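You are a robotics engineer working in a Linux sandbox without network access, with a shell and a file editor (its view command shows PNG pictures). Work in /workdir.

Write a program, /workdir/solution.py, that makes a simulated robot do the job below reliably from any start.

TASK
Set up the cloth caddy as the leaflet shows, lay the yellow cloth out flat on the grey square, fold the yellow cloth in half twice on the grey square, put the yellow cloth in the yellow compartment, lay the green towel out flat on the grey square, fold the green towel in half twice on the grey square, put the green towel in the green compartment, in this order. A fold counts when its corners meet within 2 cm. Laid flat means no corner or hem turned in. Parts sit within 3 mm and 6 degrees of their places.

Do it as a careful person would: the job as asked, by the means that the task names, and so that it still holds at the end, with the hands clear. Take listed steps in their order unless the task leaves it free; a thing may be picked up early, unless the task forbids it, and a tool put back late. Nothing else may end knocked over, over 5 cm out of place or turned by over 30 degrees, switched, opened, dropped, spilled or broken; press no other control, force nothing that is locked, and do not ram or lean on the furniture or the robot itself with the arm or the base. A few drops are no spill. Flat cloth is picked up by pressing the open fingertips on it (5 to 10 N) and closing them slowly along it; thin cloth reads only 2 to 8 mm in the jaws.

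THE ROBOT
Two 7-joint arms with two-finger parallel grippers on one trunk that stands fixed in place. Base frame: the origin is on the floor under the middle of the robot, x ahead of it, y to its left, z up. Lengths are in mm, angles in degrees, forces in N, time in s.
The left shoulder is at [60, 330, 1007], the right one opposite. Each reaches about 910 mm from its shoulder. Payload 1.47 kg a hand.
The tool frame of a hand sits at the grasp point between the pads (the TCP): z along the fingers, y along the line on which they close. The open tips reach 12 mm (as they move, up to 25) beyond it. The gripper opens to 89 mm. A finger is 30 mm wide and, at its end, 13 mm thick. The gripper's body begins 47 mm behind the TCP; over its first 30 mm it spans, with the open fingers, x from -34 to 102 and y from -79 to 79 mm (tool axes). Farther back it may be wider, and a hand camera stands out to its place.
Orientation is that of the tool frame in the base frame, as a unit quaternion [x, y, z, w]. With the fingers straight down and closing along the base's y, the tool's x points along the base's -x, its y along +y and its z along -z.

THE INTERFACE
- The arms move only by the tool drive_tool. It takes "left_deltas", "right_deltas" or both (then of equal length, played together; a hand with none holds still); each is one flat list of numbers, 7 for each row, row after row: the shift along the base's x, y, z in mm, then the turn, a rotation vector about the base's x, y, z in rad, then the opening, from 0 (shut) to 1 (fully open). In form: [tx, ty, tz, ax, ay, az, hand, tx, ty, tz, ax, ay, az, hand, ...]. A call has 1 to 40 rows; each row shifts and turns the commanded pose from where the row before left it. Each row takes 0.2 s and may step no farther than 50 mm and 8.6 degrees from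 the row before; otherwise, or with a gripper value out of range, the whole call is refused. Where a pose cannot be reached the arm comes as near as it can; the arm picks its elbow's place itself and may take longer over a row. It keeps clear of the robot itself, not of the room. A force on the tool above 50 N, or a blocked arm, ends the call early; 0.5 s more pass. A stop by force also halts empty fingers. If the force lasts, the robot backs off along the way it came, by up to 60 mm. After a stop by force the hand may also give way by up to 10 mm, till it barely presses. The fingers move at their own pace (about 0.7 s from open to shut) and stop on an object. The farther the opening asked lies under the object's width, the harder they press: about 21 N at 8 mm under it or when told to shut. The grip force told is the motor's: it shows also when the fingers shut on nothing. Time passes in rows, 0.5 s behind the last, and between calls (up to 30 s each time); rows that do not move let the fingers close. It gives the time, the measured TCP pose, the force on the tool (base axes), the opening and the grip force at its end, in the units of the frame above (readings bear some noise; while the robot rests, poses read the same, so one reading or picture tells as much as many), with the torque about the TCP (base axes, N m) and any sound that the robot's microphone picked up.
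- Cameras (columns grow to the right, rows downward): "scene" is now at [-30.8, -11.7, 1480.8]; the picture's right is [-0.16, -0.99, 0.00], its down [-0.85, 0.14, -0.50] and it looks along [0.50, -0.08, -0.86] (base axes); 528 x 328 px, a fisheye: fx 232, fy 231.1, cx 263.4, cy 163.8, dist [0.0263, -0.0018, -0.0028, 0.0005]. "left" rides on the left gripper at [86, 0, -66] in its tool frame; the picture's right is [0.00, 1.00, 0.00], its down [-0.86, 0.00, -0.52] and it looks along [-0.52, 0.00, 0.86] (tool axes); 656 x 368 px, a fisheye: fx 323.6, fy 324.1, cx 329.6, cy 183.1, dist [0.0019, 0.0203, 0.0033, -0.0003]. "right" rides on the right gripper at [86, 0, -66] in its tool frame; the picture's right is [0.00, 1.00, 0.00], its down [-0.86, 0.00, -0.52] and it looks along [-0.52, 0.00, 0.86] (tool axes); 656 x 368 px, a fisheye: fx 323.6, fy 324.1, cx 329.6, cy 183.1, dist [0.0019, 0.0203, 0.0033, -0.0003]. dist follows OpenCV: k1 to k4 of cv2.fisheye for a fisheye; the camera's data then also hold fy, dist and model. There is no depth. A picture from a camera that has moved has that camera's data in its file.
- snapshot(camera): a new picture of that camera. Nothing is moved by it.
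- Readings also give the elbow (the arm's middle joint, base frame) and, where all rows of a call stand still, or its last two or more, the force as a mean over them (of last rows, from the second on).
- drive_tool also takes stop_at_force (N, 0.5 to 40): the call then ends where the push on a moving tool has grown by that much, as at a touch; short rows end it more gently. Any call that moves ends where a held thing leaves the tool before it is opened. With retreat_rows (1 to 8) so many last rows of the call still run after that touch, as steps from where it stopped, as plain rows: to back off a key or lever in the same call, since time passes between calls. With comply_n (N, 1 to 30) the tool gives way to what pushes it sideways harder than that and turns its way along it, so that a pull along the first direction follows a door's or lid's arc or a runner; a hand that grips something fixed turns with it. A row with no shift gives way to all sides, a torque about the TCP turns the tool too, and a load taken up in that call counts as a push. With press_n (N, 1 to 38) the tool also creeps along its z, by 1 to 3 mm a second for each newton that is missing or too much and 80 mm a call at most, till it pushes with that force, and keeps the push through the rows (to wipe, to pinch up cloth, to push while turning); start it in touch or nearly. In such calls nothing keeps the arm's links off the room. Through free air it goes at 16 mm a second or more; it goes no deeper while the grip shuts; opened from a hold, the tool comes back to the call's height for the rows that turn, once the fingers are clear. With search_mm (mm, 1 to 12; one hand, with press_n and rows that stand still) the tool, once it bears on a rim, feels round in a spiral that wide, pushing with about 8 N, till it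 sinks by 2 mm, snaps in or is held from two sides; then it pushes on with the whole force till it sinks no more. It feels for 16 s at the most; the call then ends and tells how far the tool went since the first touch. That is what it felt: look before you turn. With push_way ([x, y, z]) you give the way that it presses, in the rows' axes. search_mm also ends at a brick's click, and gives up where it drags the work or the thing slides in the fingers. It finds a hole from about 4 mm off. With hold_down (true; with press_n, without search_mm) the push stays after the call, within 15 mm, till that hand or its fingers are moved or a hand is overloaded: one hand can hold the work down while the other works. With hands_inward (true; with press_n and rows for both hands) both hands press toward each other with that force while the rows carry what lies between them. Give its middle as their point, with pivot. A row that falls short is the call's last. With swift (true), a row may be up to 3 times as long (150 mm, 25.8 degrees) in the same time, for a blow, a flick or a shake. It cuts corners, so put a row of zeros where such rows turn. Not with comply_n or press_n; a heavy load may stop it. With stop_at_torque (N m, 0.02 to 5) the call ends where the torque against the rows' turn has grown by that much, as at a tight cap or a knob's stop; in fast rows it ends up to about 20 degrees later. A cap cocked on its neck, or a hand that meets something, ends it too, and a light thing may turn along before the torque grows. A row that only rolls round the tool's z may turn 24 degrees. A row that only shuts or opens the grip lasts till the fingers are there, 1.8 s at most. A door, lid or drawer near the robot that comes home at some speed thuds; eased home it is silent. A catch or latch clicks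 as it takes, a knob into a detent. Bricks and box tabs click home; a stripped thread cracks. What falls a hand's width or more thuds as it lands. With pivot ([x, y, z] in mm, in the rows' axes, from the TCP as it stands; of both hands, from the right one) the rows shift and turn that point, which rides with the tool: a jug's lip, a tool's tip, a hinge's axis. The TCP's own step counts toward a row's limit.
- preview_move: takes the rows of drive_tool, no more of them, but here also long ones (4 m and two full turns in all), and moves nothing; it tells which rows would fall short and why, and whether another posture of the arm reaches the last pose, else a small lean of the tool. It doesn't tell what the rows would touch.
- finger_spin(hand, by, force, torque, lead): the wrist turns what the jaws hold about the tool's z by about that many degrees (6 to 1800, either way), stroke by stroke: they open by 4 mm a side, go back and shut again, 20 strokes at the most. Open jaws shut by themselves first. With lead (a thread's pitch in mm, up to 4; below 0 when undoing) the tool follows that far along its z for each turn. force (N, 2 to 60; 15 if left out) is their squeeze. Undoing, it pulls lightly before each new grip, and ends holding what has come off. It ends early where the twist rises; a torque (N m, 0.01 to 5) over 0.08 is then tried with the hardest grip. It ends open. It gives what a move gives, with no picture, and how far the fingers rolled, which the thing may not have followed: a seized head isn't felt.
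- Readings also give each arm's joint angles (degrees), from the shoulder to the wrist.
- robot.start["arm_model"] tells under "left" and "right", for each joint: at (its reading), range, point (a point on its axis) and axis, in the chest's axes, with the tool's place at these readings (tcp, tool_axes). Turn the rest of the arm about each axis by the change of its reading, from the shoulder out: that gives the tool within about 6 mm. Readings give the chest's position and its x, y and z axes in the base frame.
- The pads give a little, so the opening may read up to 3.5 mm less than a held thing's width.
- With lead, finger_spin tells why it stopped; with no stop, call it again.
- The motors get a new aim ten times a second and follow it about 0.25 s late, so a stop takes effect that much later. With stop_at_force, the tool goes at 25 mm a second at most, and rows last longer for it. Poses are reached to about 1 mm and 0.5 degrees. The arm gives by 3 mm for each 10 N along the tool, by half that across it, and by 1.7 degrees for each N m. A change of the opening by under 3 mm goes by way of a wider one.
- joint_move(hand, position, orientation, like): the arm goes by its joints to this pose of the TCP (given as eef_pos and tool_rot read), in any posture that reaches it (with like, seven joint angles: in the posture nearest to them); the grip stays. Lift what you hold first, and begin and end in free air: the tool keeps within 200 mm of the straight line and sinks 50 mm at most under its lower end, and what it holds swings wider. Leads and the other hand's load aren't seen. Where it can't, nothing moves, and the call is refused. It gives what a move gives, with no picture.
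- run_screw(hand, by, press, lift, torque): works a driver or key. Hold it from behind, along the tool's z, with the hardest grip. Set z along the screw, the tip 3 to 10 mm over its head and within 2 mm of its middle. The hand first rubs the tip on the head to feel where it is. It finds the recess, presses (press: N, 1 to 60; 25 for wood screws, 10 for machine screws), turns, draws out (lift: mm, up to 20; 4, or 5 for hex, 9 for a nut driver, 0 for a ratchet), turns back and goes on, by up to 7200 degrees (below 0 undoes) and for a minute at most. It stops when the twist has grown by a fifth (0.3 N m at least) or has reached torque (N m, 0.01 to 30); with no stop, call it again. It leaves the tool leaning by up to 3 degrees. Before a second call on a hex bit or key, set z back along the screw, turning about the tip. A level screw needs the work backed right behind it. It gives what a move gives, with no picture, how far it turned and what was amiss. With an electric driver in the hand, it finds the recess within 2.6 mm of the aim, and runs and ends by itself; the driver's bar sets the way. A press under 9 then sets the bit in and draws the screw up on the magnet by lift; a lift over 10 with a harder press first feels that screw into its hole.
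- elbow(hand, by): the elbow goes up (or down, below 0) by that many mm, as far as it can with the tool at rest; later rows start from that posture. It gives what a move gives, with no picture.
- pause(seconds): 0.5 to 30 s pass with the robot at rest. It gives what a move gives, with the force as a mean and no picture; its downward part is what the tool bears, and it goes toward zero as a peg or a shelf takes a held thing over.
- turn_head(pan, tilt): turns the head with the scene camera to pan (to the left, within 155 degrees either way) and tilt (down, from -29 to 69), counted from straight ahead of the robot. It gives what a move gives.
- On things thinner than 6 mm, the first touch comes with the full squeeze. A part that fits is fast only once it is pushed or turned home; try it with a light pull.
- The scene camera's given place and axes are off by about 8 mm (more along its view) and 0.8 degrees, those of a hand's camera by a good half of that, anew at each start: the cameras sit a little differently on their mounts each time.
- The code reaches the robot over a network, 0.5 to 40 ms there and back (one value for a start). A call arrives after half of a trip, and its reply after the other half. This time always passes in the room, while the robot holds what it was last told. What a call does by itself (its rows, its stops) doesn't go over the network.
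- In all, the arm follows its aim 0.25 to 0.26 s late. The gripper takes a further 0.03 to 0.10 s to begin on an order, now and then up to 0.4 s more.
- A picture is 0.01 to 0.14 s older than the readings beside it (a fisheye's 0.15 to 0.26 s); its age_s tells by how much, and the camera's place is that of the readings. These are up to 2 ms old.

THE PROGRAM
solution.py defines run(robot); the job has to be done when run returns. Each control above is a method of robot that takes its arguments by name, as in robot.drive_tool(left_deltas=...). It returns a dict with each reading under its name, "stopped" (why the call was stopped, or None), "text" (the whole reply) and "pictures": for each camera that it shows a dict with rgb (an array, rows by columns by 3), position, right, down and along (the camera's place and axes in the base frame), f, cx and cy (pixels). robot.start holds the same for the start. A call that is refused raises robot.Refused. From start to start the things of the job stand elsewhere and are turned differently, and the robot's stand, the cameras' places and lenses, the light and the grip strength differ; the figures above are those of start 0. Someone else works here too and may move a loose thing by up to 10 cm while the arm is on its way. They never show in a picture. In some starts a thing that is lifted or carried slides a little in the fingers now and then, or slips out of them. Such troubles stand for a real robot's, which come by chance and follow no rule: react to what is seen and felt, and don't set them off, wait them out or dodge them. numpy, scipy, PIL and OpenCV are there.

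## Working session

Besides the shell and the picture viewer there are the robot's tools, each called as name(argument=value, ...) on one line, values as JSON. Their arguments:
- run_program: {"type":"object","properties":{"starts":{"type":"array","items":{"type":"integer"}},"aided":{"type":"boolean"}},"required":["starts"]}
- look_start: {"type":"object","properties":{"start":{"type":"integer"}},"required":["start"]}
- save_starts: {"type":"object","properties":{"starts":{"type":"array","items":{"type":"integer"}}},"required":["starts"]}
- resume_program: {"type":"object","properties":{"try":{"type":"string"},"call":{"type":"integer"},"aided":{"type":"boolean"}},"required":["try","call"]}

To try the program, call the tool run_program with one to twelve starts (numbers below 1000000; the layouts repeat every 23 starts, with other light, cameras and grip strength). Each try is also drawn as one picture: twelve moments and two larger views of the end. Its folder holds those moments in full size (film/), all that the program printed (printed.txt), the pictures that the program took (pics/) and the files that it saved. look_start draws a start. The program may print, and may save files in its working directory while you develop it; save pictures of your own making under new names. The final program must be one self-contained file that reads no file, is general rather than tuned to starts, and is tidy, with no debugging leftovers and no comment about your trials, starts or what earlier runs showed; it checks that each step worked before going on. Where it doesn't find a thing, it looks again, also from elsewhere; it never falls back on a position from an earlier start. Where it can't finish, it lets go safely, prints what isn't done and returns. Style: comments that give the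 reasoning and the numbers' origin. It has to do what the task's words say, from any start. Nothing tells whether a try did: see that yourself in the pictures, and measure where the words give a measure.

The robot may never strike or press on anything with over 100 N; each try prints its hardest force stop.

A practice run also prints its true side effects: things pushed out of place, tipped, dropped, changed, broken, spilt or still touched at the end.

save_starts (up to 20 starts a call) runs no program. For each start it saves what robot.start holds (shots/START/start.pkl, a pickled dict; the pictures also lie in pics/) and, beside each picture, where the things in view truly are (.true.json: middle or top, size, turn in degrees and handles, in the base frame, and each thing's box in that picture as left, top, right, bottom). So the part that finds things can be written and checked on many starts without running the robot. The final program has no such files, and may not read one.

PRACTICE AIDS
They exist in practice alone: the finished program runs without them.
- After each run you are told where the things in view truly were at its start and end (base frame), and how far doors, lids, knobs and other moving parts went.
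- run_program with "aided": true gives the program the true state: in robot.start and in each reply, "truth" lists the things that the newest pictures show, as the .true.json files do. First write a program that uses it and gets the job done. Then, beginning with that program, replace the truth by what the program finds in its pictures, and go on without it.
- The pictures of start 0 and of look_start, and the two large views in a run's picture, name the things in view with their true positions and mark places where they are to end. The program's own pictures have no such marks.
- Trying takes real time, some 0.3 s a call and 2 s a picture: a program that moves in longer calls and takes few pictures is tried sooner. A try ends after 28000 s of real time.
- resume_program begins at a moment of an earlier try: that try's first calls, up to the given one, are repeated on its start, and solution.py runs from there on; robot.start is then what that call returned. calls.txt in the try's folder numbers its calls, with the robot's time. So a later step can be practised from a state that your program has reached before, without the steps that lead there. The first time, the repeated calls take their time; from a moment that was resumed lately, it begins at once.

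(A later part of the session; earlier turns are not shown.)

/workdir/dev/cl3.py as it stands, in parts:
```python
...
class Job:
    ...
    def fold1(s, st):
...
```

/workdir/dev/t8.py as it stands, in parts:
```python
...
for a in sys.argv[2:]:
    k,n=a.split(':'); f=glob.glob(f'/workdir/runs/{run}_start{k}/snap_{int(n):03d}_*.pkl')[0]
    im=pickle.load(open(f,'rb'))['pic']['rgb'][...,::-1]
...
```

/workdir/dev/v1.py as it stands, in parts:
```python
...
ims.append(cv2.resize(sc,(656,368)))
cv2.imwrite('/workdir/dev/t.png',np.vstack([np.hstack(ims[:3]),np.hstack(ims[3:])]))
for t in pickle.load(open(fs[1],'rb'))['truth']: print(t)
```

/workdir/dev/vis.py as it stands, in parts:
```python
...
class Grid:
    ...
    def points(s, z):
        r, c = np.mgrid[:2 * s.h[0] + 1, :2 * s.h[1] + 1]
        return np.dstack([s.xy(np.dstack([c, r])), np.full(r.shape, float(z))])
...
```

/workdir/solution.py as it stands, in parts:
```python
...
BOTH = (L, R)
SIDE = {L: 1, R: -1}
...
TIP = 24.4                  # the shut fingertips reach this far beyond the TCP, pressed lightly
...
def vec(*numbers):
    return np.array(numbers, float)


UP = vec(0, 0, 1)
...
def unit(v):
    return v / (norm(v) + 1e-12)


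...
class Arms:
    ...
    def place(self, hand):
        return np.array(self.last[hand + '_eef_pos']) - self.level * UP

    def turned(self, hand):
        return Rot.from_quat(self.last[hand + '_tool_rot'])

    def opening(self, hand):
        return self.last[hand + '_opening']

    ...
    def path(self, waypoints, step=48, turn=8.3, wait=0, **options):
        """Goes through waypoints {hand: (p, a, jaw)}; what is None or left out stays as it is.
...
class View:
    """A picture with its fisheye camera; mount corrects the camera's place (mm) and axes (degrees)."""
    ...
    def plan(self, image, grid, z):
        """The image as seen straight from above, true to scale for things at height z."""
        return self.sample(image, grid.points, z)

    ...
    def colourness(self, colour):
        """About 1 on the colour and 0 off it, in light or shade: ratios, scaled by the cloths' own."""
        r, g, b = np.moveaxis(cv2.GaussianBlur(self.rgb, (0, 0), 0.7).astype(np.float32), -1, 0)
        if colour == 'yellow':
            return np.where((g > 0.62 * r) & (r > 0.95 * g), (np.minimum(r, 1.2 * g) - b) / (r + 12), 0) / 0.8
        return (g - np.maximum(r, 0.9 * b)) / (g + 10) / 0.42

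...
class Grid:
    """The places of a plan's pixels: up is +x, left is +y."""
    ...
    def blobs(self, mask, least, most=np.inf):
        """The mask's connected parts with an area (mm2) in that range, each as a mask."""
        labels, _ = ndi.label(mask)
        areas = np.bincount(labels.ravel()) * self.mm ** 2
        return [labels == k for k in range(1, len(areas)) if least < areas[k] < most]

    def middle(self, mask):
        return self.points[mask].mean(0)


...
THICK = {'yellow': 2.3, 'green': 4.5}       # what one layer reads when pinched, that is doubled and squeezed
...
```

View /workdir/dev/m.png

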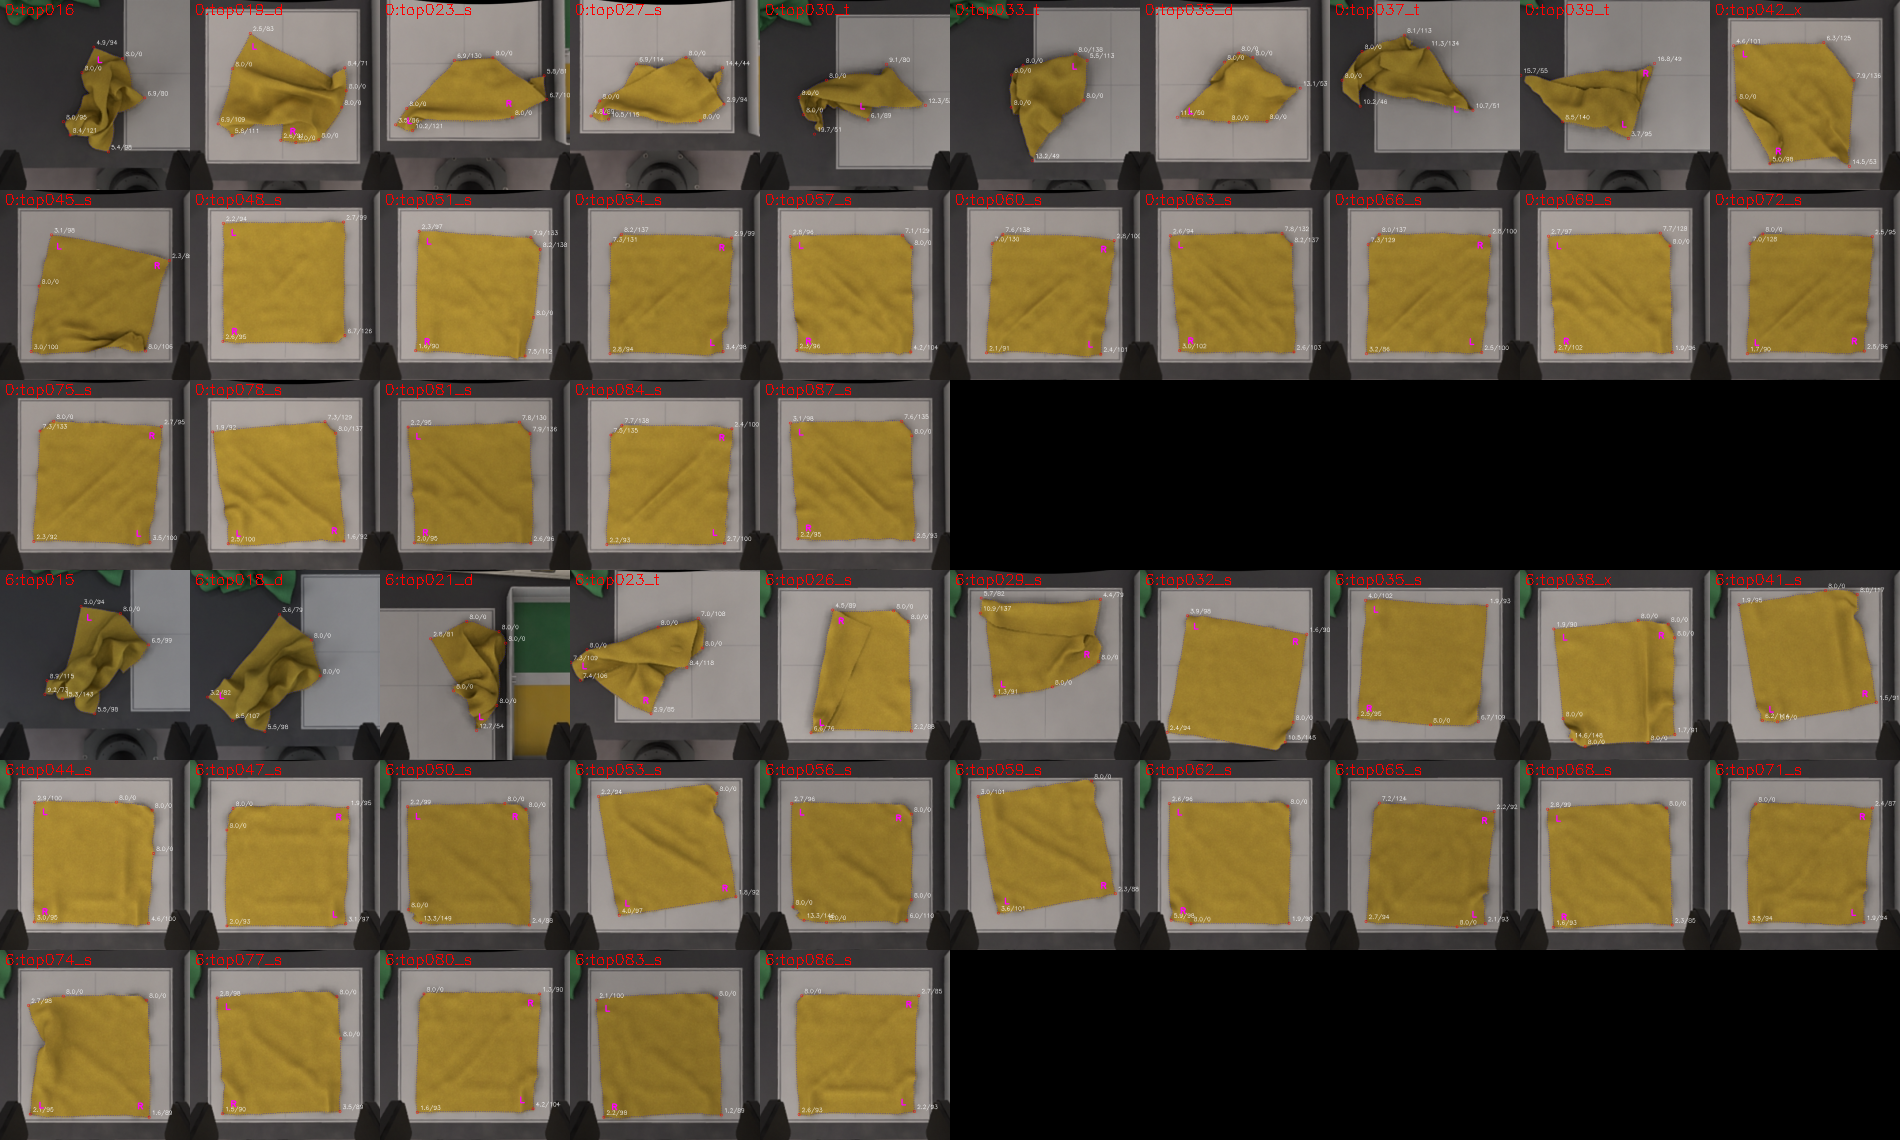

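```bash
cd /workdir; cat > dev/t10.py <<'E'
import sys,glob,pickle,cv2,numpy as np
sys.path.insert(0,'/workdir'); import os; os.chdir('/tmp')
import solution as S
# t10.py run start:n:x:y ... plan crops
run=sys.argv[1]; ims=[]
for a in sys.argv[2:]:
    k,n=a.split(':')[:2]; f=glob.glob(f'/workdir/runs/{run}_start{k}/snap_{int(n):03d}_*.pkl')[0]
    d=pickle.load(open(f,'rb')); im=d['pic']['rgb'][...,::-1]
    im=cv2.resize(im[30:330,130:530],(640,480),interpolation=cv2.INTER_CUBIC); cv2.putText(im,a+f[-9:-4],(4,16),0,0.6,(0,0,255),2); ims.append(im)
while len(ims)%3: ims.append(ims[0]*0)
cv2.imwrite('/workdir/dev/t.png',np.vstack([np.hstack(ims[i:i+3]) for i in range(0,len(ims),3)]))
E
python3 dev/t10.py 025 6:40 6:52 6:58 6:24 6:28 6:31; grep -v untwist runs/025_start6/log.txt | sed -n 4,40p | cut -c1-150; sed -n '/def fold1_end/,/def fold2_mid/p; /def fold2_end/,$p' dev/cl2.py | cut -c1-220
```

```text
caddy [619.776, -401.079, 0.066, 1.001] 0.08 138
look 015 t 83.2 cover 0.39 centre [552.0, 146.1] sides [169.7, 197.4, 120.0, 211.9] fill 1.0 seams 4149 oblong [237.9, 173.8, 155.4]
  pinch left 46.0 z [26.3] [36.7] f [6.8] open [1.0] [1.0]
   STOP 45 stopped in row 5 (left hand): the held thing left the tool; the commanded pose is now the measured one
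look 018_d t 102.5 cover 0.44 centre [551.0, 142.4] sides [159.8, 182.8, 147.0, 245.3] fill 1.03 seams 4061 oblong [254.8, 162.0, 138.9]
  pinch left 46.0 z [26.0] [40.3] f [7.4] open [2.4] [2.4]
look 021_d t 125.7 cover 0.32 centre [649.5, -233.5] sides [151.2, 170.0, 69.7, 226.2] fill 1.2 seams 3618 oblong [234.6, 154.3, 23.7]
  pinch left 46.0 z [27.4] [38.4] f [7.4] open [11.0] [10.6]
look 023_t t 150.0 cover 0.44 centre [567.1, 6.8] sides [301.7, 65.1, 284.9, 44.8] fill 2.09 seams 2298 oblong [311.9, 180.2, 107.8]
  pinch left 46.0 z [26.8] [39.2] f [7.3] open [7.5] [3.9]
  pinch right 46.0 z [26.5] [39.0] f [7.4] open [5.0] [2.5]
  low 173.56
  way -1 stretched 165.13 3.5 2.5
look 026_s t 193.3 cover 0.72 centre [584.6, -127.9] sides [170.7, 249.5, 224.5, 278.8] fill 1.05 seams 645 oblong [276.4, 226.3, 0.8]
  pinch left 46.0 z [27.4] [38.6] f [6.8] open [3.8] [3.7]
  pinch right 46.0 z [27.0] [37.8] f [7.7] open [11.7] [11.7]
  way 1 stretched 205.68 3.7 11.7
look 029_s t 241.1 cover 0.63 centre [653.7, -93.8] sides [265.5, 143.2, 245.2, 218.4] fill 1.05 seams 1122 oblong [271.9, 220.9, 92.2]
  pinch left 46.0 z [26.2] [37.8] f [6.9] open [2.5] [2.5]
  pinch right 46.0 z [27.0] [39.3] f [7.5] open [2.6] [2.6]
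  low 205.47
  way -1 stretched 201.51 2.5 2.6
look 032_s t 287.3 cover 0.98 centre [565.3, -110.3] sides [271.1, 264.9, 254.9, 266.9] fill 1.07 seams 65 oblong [280.5, 274.0, 80.5]
  pinch left 46.0 z [27.4] [39.4] f [7.0] open [4.4] [2.2]
  pinch right 46.0 z [26.5] [36.8] f [8.5] open [7.2] [2.4]
  way 1 stretched 184.51 2.2 2.4
look 035_s t 328.4 cover 1.0 centre [610.2, -98.9] sides [271.1, 263.5, 268.1, 267.5] fill 1.05 seams 0 oblong [279.5, 276.9, 176.0]
  pinch left 46.0 z [29.1] [38.9] f [8.0] open [5.9] [2.3]
  pinch right 46.0 z [26.3] [36.4] f [6.8] open [2.3] [2.3]
  way -1 stretched 139.12 2.1 2.3
look 038_x t 372.4 cover 0.91 centre [566.8, -109.6] sides [258.6, 249.9, 224.2, 262.2] fill 1.12 seams 504 oblong [277.8, 271.0, 5.3]
  pinch left 46.0 z [26.3] [36.8] f [7.9] open [2.5] [2.5]
  pinch right 46.0 z [26.1] [37.4] f [6.9] open [5.2] [2.8]
  way 1 stretched 198.91 2.5 2.8
look 041_s t 410.2 cover 0.96 centre [627.3, -110.0] sides [264.4, 249.4, 264.0, 266.1] fill 1.07 seams 109 oblong [279.0, 271.5, 9.7]
  pinch left 46.0 z [26.5] [36.2] f [7.0] open [5.2] [2.5]
  pinch right 46.0 z [26.4] [37.5] f [7.1] open [5.6] [2.5]
    def fold1_end(s, st):
        b = s.b; q = st['quad']
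        sp = {h: min(st['corners'], key=lambda e: np.linalg.norm(e['tip'] - q[i])) for h, i in ((L, 0), (R, 1))}
        if not s.pinch(sp): return log('missed')
        p0 = {h: b.p[h].copy() for h in sp}; a0 = {h: b.a[h].copy() for h in sp}
        d = unit(q[0] + q[1] - q[2] - q[3]); n = A(-d[1], d[0]); k = s.inset * 0.707
        goal = {L: q[3] + d * (k + 5) - n * k, R: q[2] + d * (k + 5) + n * k}
        def at(t, z, lean):
            return {h: (A(*(p0[h][:2] * (1 - t) + goal[h] * t), TABLE + z), att(a0[h][0], lean, bearing(d))) for h in sp}
        b.path([at(0.1, 75, 10), at(0.3, 110, 25), at(0.55, 115, 40), at(0.8, 90, 50), at(1, 48, 55)], step=25, hold=1)
        b.snap('scene')
        b.grip([L, R], 0.4, 2)
        b.path([at(1.2, 55, 55), at(1.3, 120, 40)], step=25)
    def fold2_mid(s, st):
    def fold2_end(s, st):
        b = s.b; q = st['quad']; d = unit(q[0] + q[3] - q[1] - q[2])
        lo, hi = across(st['outline'], q.mean(0), d)
        if not s.pinch({R: dict(tip=hi, inward=-d, inset=20)}, f=9, jaw=56): return log('missed')
        p0 = b.p[R].copy(); a0 = b.a[R].copy(); goal = lo + d * 25
        at = lambda t, z, lean: {R: (A(*(p0[:2] * (1 - t) + goal * t), TABLE + z), att(a0[0], lean, bearing(d)))}
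        b.path([at(0.1, 75, 10), at(0.3, 110, 25), at(0.55, 115, 40), at(0.8, 90, 50), at(1, 52, 55)], step=25, hold=1)
        b.snap('scene')
        b.grip(R, 0.4, 2)
        b.path([at(1.12, 70, 55), at(1.2, 130, 40)], step=25)
```

View /workdir/dev/t.png

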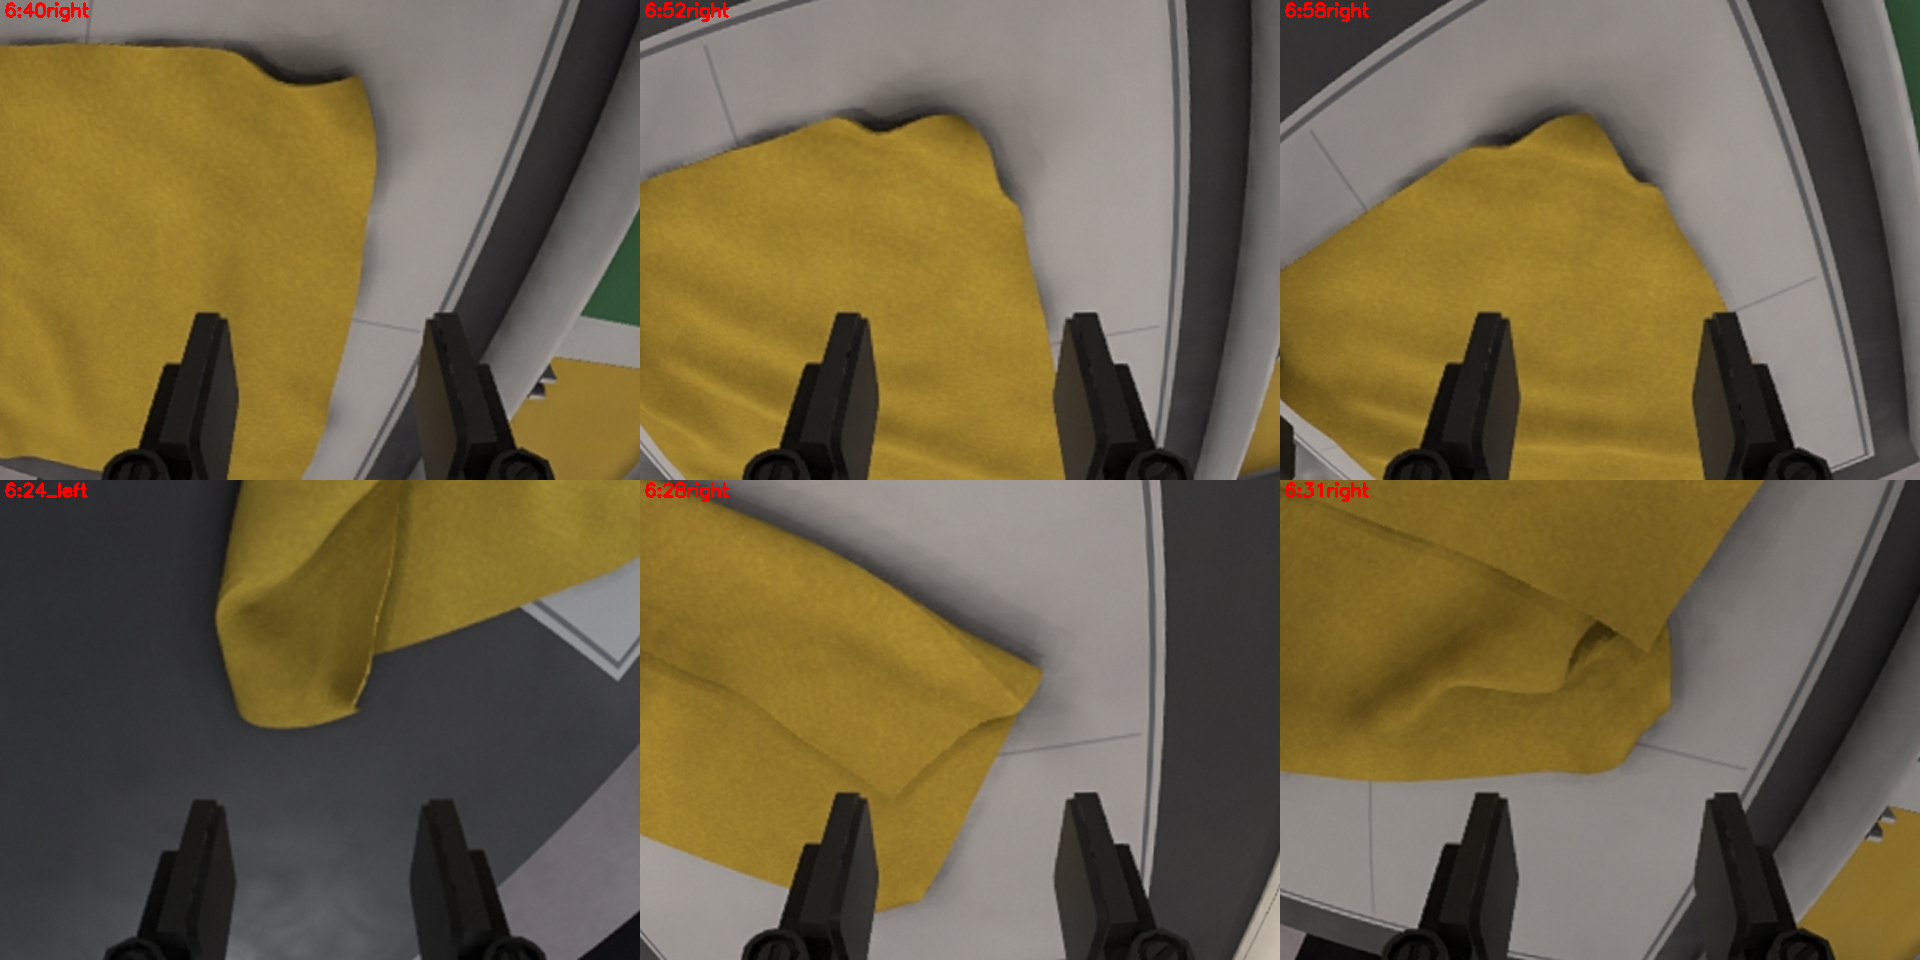

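```bash
cd /workdir; cat > dev/t11.py <<'E'
import sys,glob,pickle,cv2,re,numpy as np,os
sys.path.insert(0,'/workdir'); os.chdir('/tmp')
import solution as S
from solution import *
run=sys.argv[1]; ims=[]
for k in sys.argv[2:]:
    d0=f'/workdir/runs/{run}_start{k}'
    for j,f1 in enumerate(sorted(glob.glob(d0+'/top*fold1.png'))):
        n=int(re.findall(r'top(\d+)',f1)[0]); col=['yellow','green'][j]; out=[]; canvas=None
        s0=pickle.load(open(glob.glob(f'{d0}/snap_{n:03d}_*')[0],'rb'))
        for m in (n+1,n+2):
            f=glob.glob(f'{d0}/snap_{m:03d}_*')
            if not f: continue
            s=pickle.load(open(f[0],'rb')); hand='left' if 'left' in f[0] else 'right'
            if s['last'][hand+'_opening']>30: continue
            v=View(s['pic'],s['level'],s['mount']); last=s['last']
            tips={h:np.array(last[h+'_eef_pos'])+TIP*Rot.from_quat(last[h+'_tool_rot']).apply(UP) for h in BOTH}
            mid=(tips[L]+tips[R])[:2]/2; ac=unit((tips[L]-tips[R])[:2]); al=vec(ac[1],-ac[0])
            g=Grid(mid,170,0.5); z=THICK[col]*1.5
            mask=v.plan(v.colourness(col),g,z)>0.5
            P=g.points[mask]-mid; u=P@al; w=(P@ac)*SIDE[hand]
            sel=(w>35)&(w<60)
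            hi,lo=np.percentile(u[sel],99.9),np.percentile(u[sel],0.1)
            out.append('%s far %.1f near %.1f diff %.1f open %.1f'%(hand[0],hi,-lo,hi+lo,last[hand+'_opening']))
            im=v.plan(v.rgb,g,z)[...,::-1].copy(); im=cv2.resize(im,(320,320),interpolation=cv2.INTER_AREA); cv2.putText(im,f'{k} {hand}',(4,16),0,0.6,(0,0,255),2); ims.append(im)
        print(k,col,' | '.join(out))
ims=ims[:24]
while len(ims)%6: ims.append(ims[0]*0)
cv2.imwrite('/workdir/dev/t.png',np.vstack([np.hstack(ims[i:i+6]) for i in range(0,len(ims),6)]))
E
python3 dev/t11.py 025 1 2 3 4 5 7 8 9 10 11; python3 dev/t11.py 024 1 5 9 0 4 8 2 6 10 3 7 11
```

```text
1 yellow l far 97.7 near 100.3 diff -2.6 open 5.1
1 green l far 108.4 near 108.7 diff -0.3 open 14.0
2 yellow l far 104.6 near 98.9 diff 5.6 open 3.8
2 green l far 31.8 near 68.4 diff -36.6 open 11.0
3 yellow l far 106.2 near 103.3 diff 2.9 open 4.1
3 green l far 96.8 near 109.3 diff -12.5 open 12.0
4 yellow l far 111.9 near 99.5 diff 12.4 open 4.0
4 green l far 113.0 near 110.9 diff 2.1 open 9.1
5 yellow l far 89.4 near 109.9 diff -20.5 open 4.5
5 green l far 100.9 near 106.5 diff -5.5 open 10.0
7 yellow l far 96.0 near 100.4 diff -4.4 open 4.8
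7 green l far 111.6 near 107.0 diff 4.6 open 8.7
8 yellow l far 98.3 near 100.6 diff -2.3 open 5.3
8 green l far 107.7 near 104.3 diff 3.4 open 9.1
9 yellow l far 87.7 near 100.3 diff -12.6 open 5.0
10 yellow l far 97.1 near 100.5 diff -3.4 open 3.8
10 green l far 105.3 near 106.0 diff -0.8 open 9.7
11 yellow l far 94.9 near 98.7 diff -3.9 open 5.1
11 green l far 91.4 near 111.5 diff -20.0 open 10.0
1 yellow l far 100.5 near 106.2 diff -5.7 open 8.0 | r far 102.4 near 103.2 diff -0.9 open 4.1
1 green l far 110.4 near 110.6 diff -0.3 open 10.0 | r far 133.1 near 117.3 diff 15.8 open 10.6
5 yellow l far 100.1 near 106.1 diff -5.9 open 4.0 | r far 100.4 near 104.2 diff -3.8 open 4.5
5 green l far 111.8 near 107.6 diff 4.2 open 10.0 | r far 108.3 near 121.1 diff -12.8 open 9.5
9 yellow l far 97.8 near 101.1 diff -3.3 open 5.5 | r far 113.4 near 102.7 diff 10.7 open 3.7
9 green l far 111.1 near 108.7 diff 2.4 open 8.4 | r far 112.2 near 123.0 diff -10.8 open 8.4
0 yellow l far 118.4 near 119.5 diff -1.1 open 13.2 | r far 113.8 near 119.4 diff -5.5 open 4.5
0 green l far 117.1 near 126.0 diff -8.9 open 14.0 | r far 118.8 near 135.2 diff -16.4 open 12.6
4 yellow l far 105.1 near 106.4 diff -1.3 open 3.1 | r far 104.3 near 119.2 diff -14.9 open 4.0
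4 green l far 115.3 near 115.2 diff 0.1 open 9.4 | r far 126.1 near 129.0 diff -2.9 open 9.0
8 yellow l far 106.6 near 124.2 diff -17.6 open 4.8 | r far 112.2 near 124.0 diff -11.9 open 4.7
8 green l far 114.5 near 121.6 diff -7.1 open 12.0 | r far 130.9 near 131.7 diff -0.8 open 8.7
2 yellow l far 109.9 near 116.6 diff -6.7 open 12.3 | r far 113.2 near 116.1 diff -2.9 open 3.6
2 green l far 108.9 near 112.3 diff -3.4 open 10.1 | r far 114.8 near 134.7 diff -19.9 open 8.8
6 yellow l far 109.6 near 119.5 diff -9.9 open 12.2 | r far 102.9 near 116.3 diff -13.4 open 4.4
6 green l far 112.3 near 117.1 diff -4.9 open 10.9 | r far 132.0 near 139.1 diff -7.2 open 8.9
10 yellow l far 112.4 near 117.4 diff -4.9 open 12.7 | r far 108.5 near 119.6 diff -11.1 open 4.3
10 green l far 107.6 near 112.4 diff -4.8 open 9.3 | r far 113.3 near 115.3 diff -2.0 open 9.7
3 yellow l far 119.0 near 115.3 diff 3.7 open 12.3 | r far 111.7 near 118.9 diff -7.2 open 5.0
3 green l far 112.1 near 119.5 diff -7.4 open 13.1 | r far 137.1 near 127.5 diff 9.6 open 9.0
7 yellow l far 115.2 near 112.5 diff 2.8 open 12.2 | r far 112.9 near 122.1 diff -9.2 open 3.5
7 green l far 101.9 near 112.8 diff -10.9 open 11.5 | r far 121.4 near 123.4 diff -2.0 open 9.1
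11 yellow l far 110.8 near 120.3 diff -9.5 open 12.6 | r far 104.1 near 118.6 diff -14.5 open 4.2
11 green l far 109.3 near 106.8 diff 2.5 open 9.9 | r far 115.2 near 112.7 diff 2.5 open 10.1
```

View /workdir/dev/t.png

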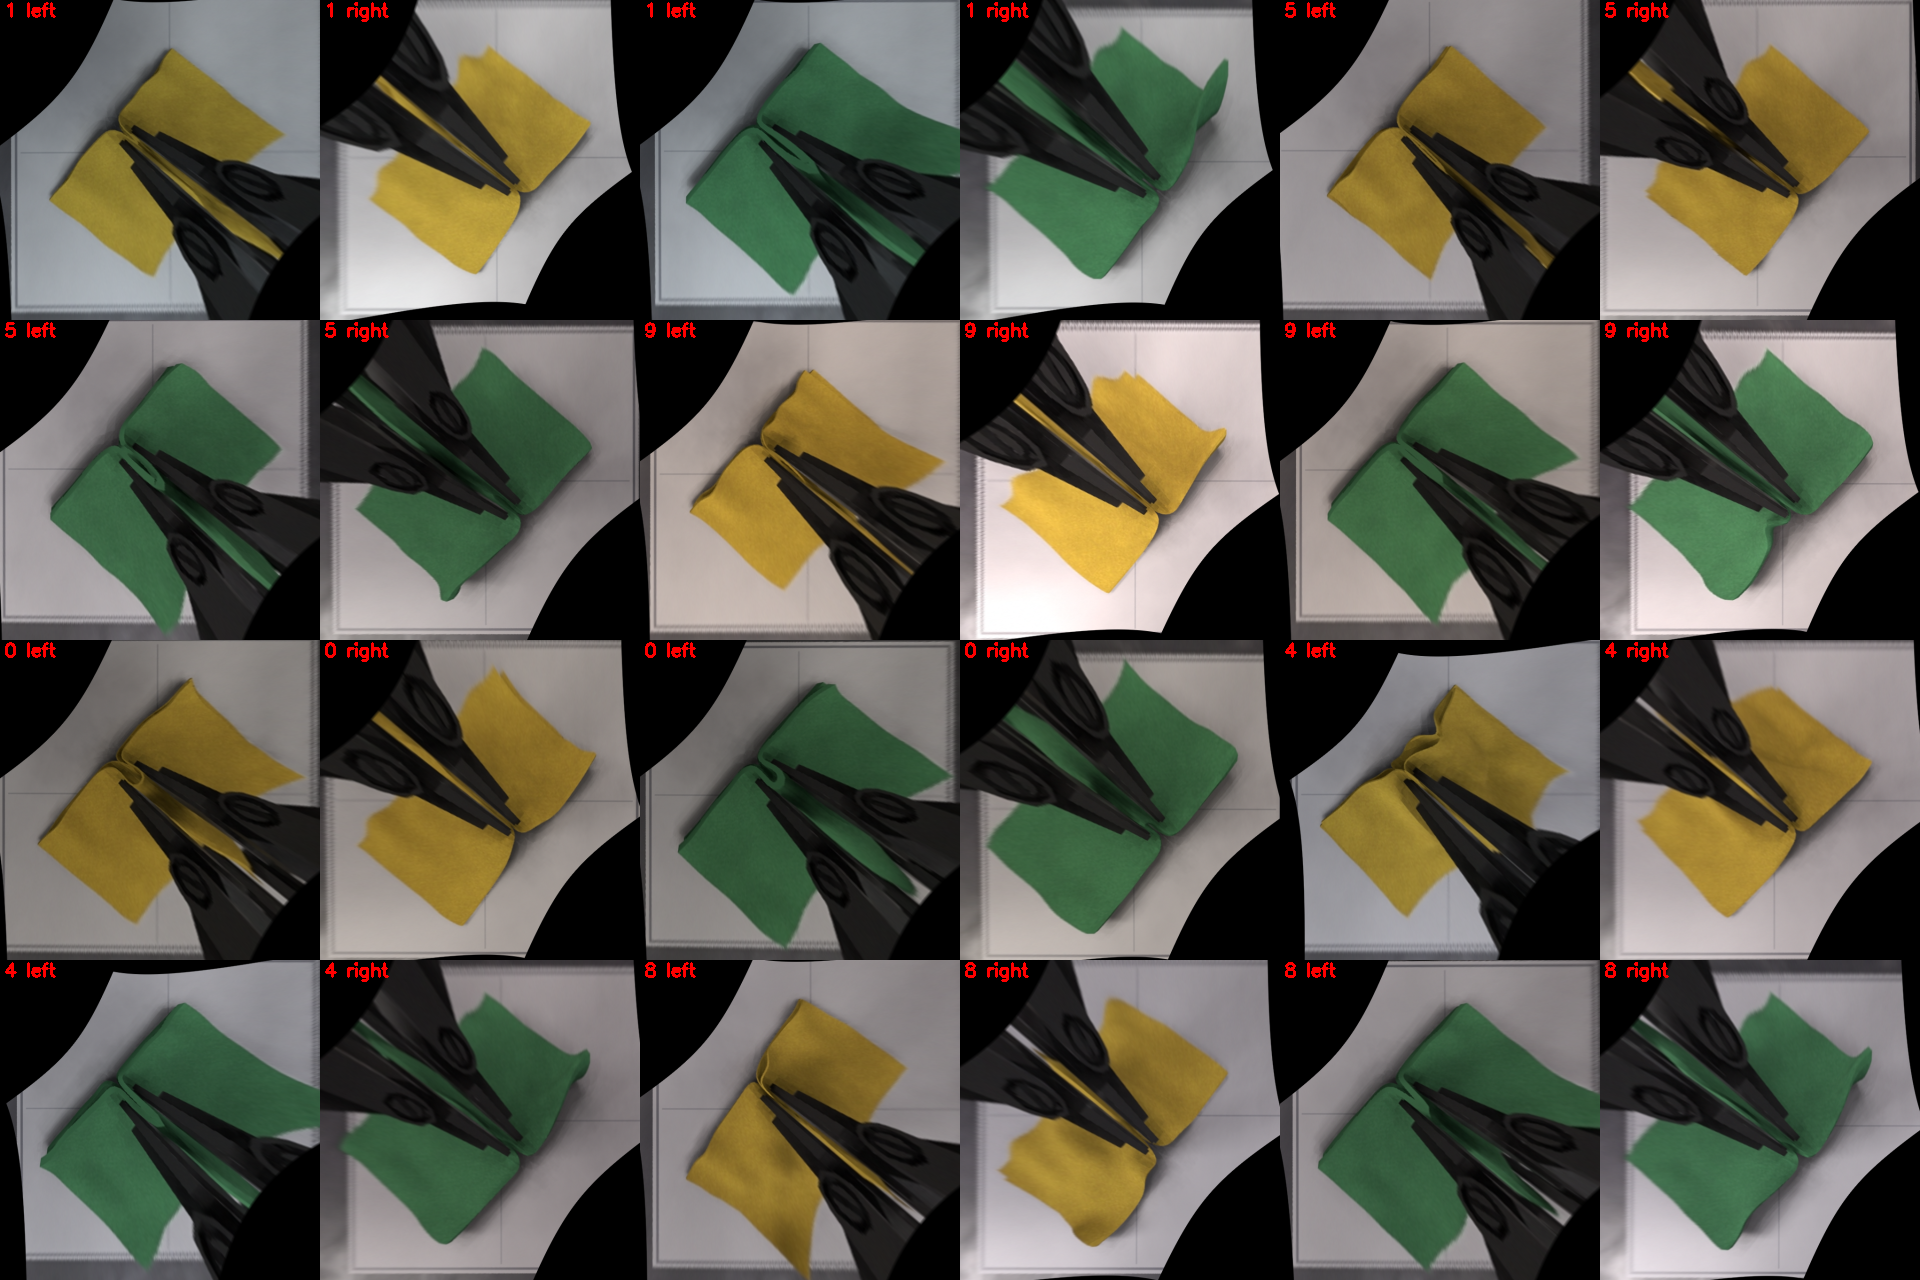

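```bash
cd /workdir; cat > dev/t12.py <<'E'
import sys,glob,pickle,cv2,re,numpy as np,os
sys.path.insert(0,'/workdir'); os.chdir('/tmp')
from solution import *
# t12.py colour pattern run:starts ... : packs in plan, contrast raised, 10 mm ticks
col=sys.argv[1]; pat=sys.argv[2]; ims=[]
for a in sys.argv[3:]:
    run,ks=a.split(':')
    for k in ks.split(','):
        d0=f'/workdir/runs/{run}_start{k}'
        for f1 in sorted(glob.glob(d0+f'/top*{pat}.png')):
            n=int(re.findall(r'top(\d+)',f1)[0])
            s=pickle.load(open(glob.glob(f'{d0}/snap_{n:03d}_*')[0],'rb')); v=View(s['pic'],s['level'],s['mount'])
            for c in (['yellow','green'] if col=='both' else [col]):
                z=THICK[c]*3; g=Grid(v.eye[:2]+(25,0),130,2); m=v.plan(v.colourness(c),g,z)>0.5
                b=g.blobs(m,9000)
                if not b: continue
                g=Grid(g.middle(b[0]),100,0.625); im=v.plan(v.rgb,g,z).astype(np.float32); m=v.plan(v.colourness(c),g,z)>0.5
                grey=im[...,1]; med=np.median(grey[m]); e=np.clip(150+(grey/med-1)*420,0,255)
                out=np.where(m[...,None],e[...,None]*(vec(0.35,0.95,1) if c=='yellow' else vec(0.6,1,0.5)),235).astype(np.uint8)
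                for t in range(0,321,32): out[t:t+1,:6]=0; out[:6,t:t+1]=0
                cv2.putText(out,f'{run}:{k}:{n}',(10,312),0,0.55,(0,0,255),1); ims.append(out)
while len(ims)%6: ims.append(ims[0]*0)
cv2.imwrite('/workdir/dev/t.png',np.vstack([np.hstack(ims[i:i+6]) for i in range(0,len(ims),6)]))
E
python3 dev/t12.py green fold2 024:1,5,9,0,4,8,2,6,10,3,7,11 025:4,8,5,7,11,1; cp dev/t.png dev/t2.png; python3 dev/t12.py yellow fold2 024:1,5,9 025:4,8,1,5,9,2,10,3,7,11; python3 -c "
import cv2,numpy as np
cv2.imwrite('dev/t.png',np.vstack([cv2.imread('dev/t2.png'),cv2.imread('dev/t.png')]))"
```

```text
(no output)
```

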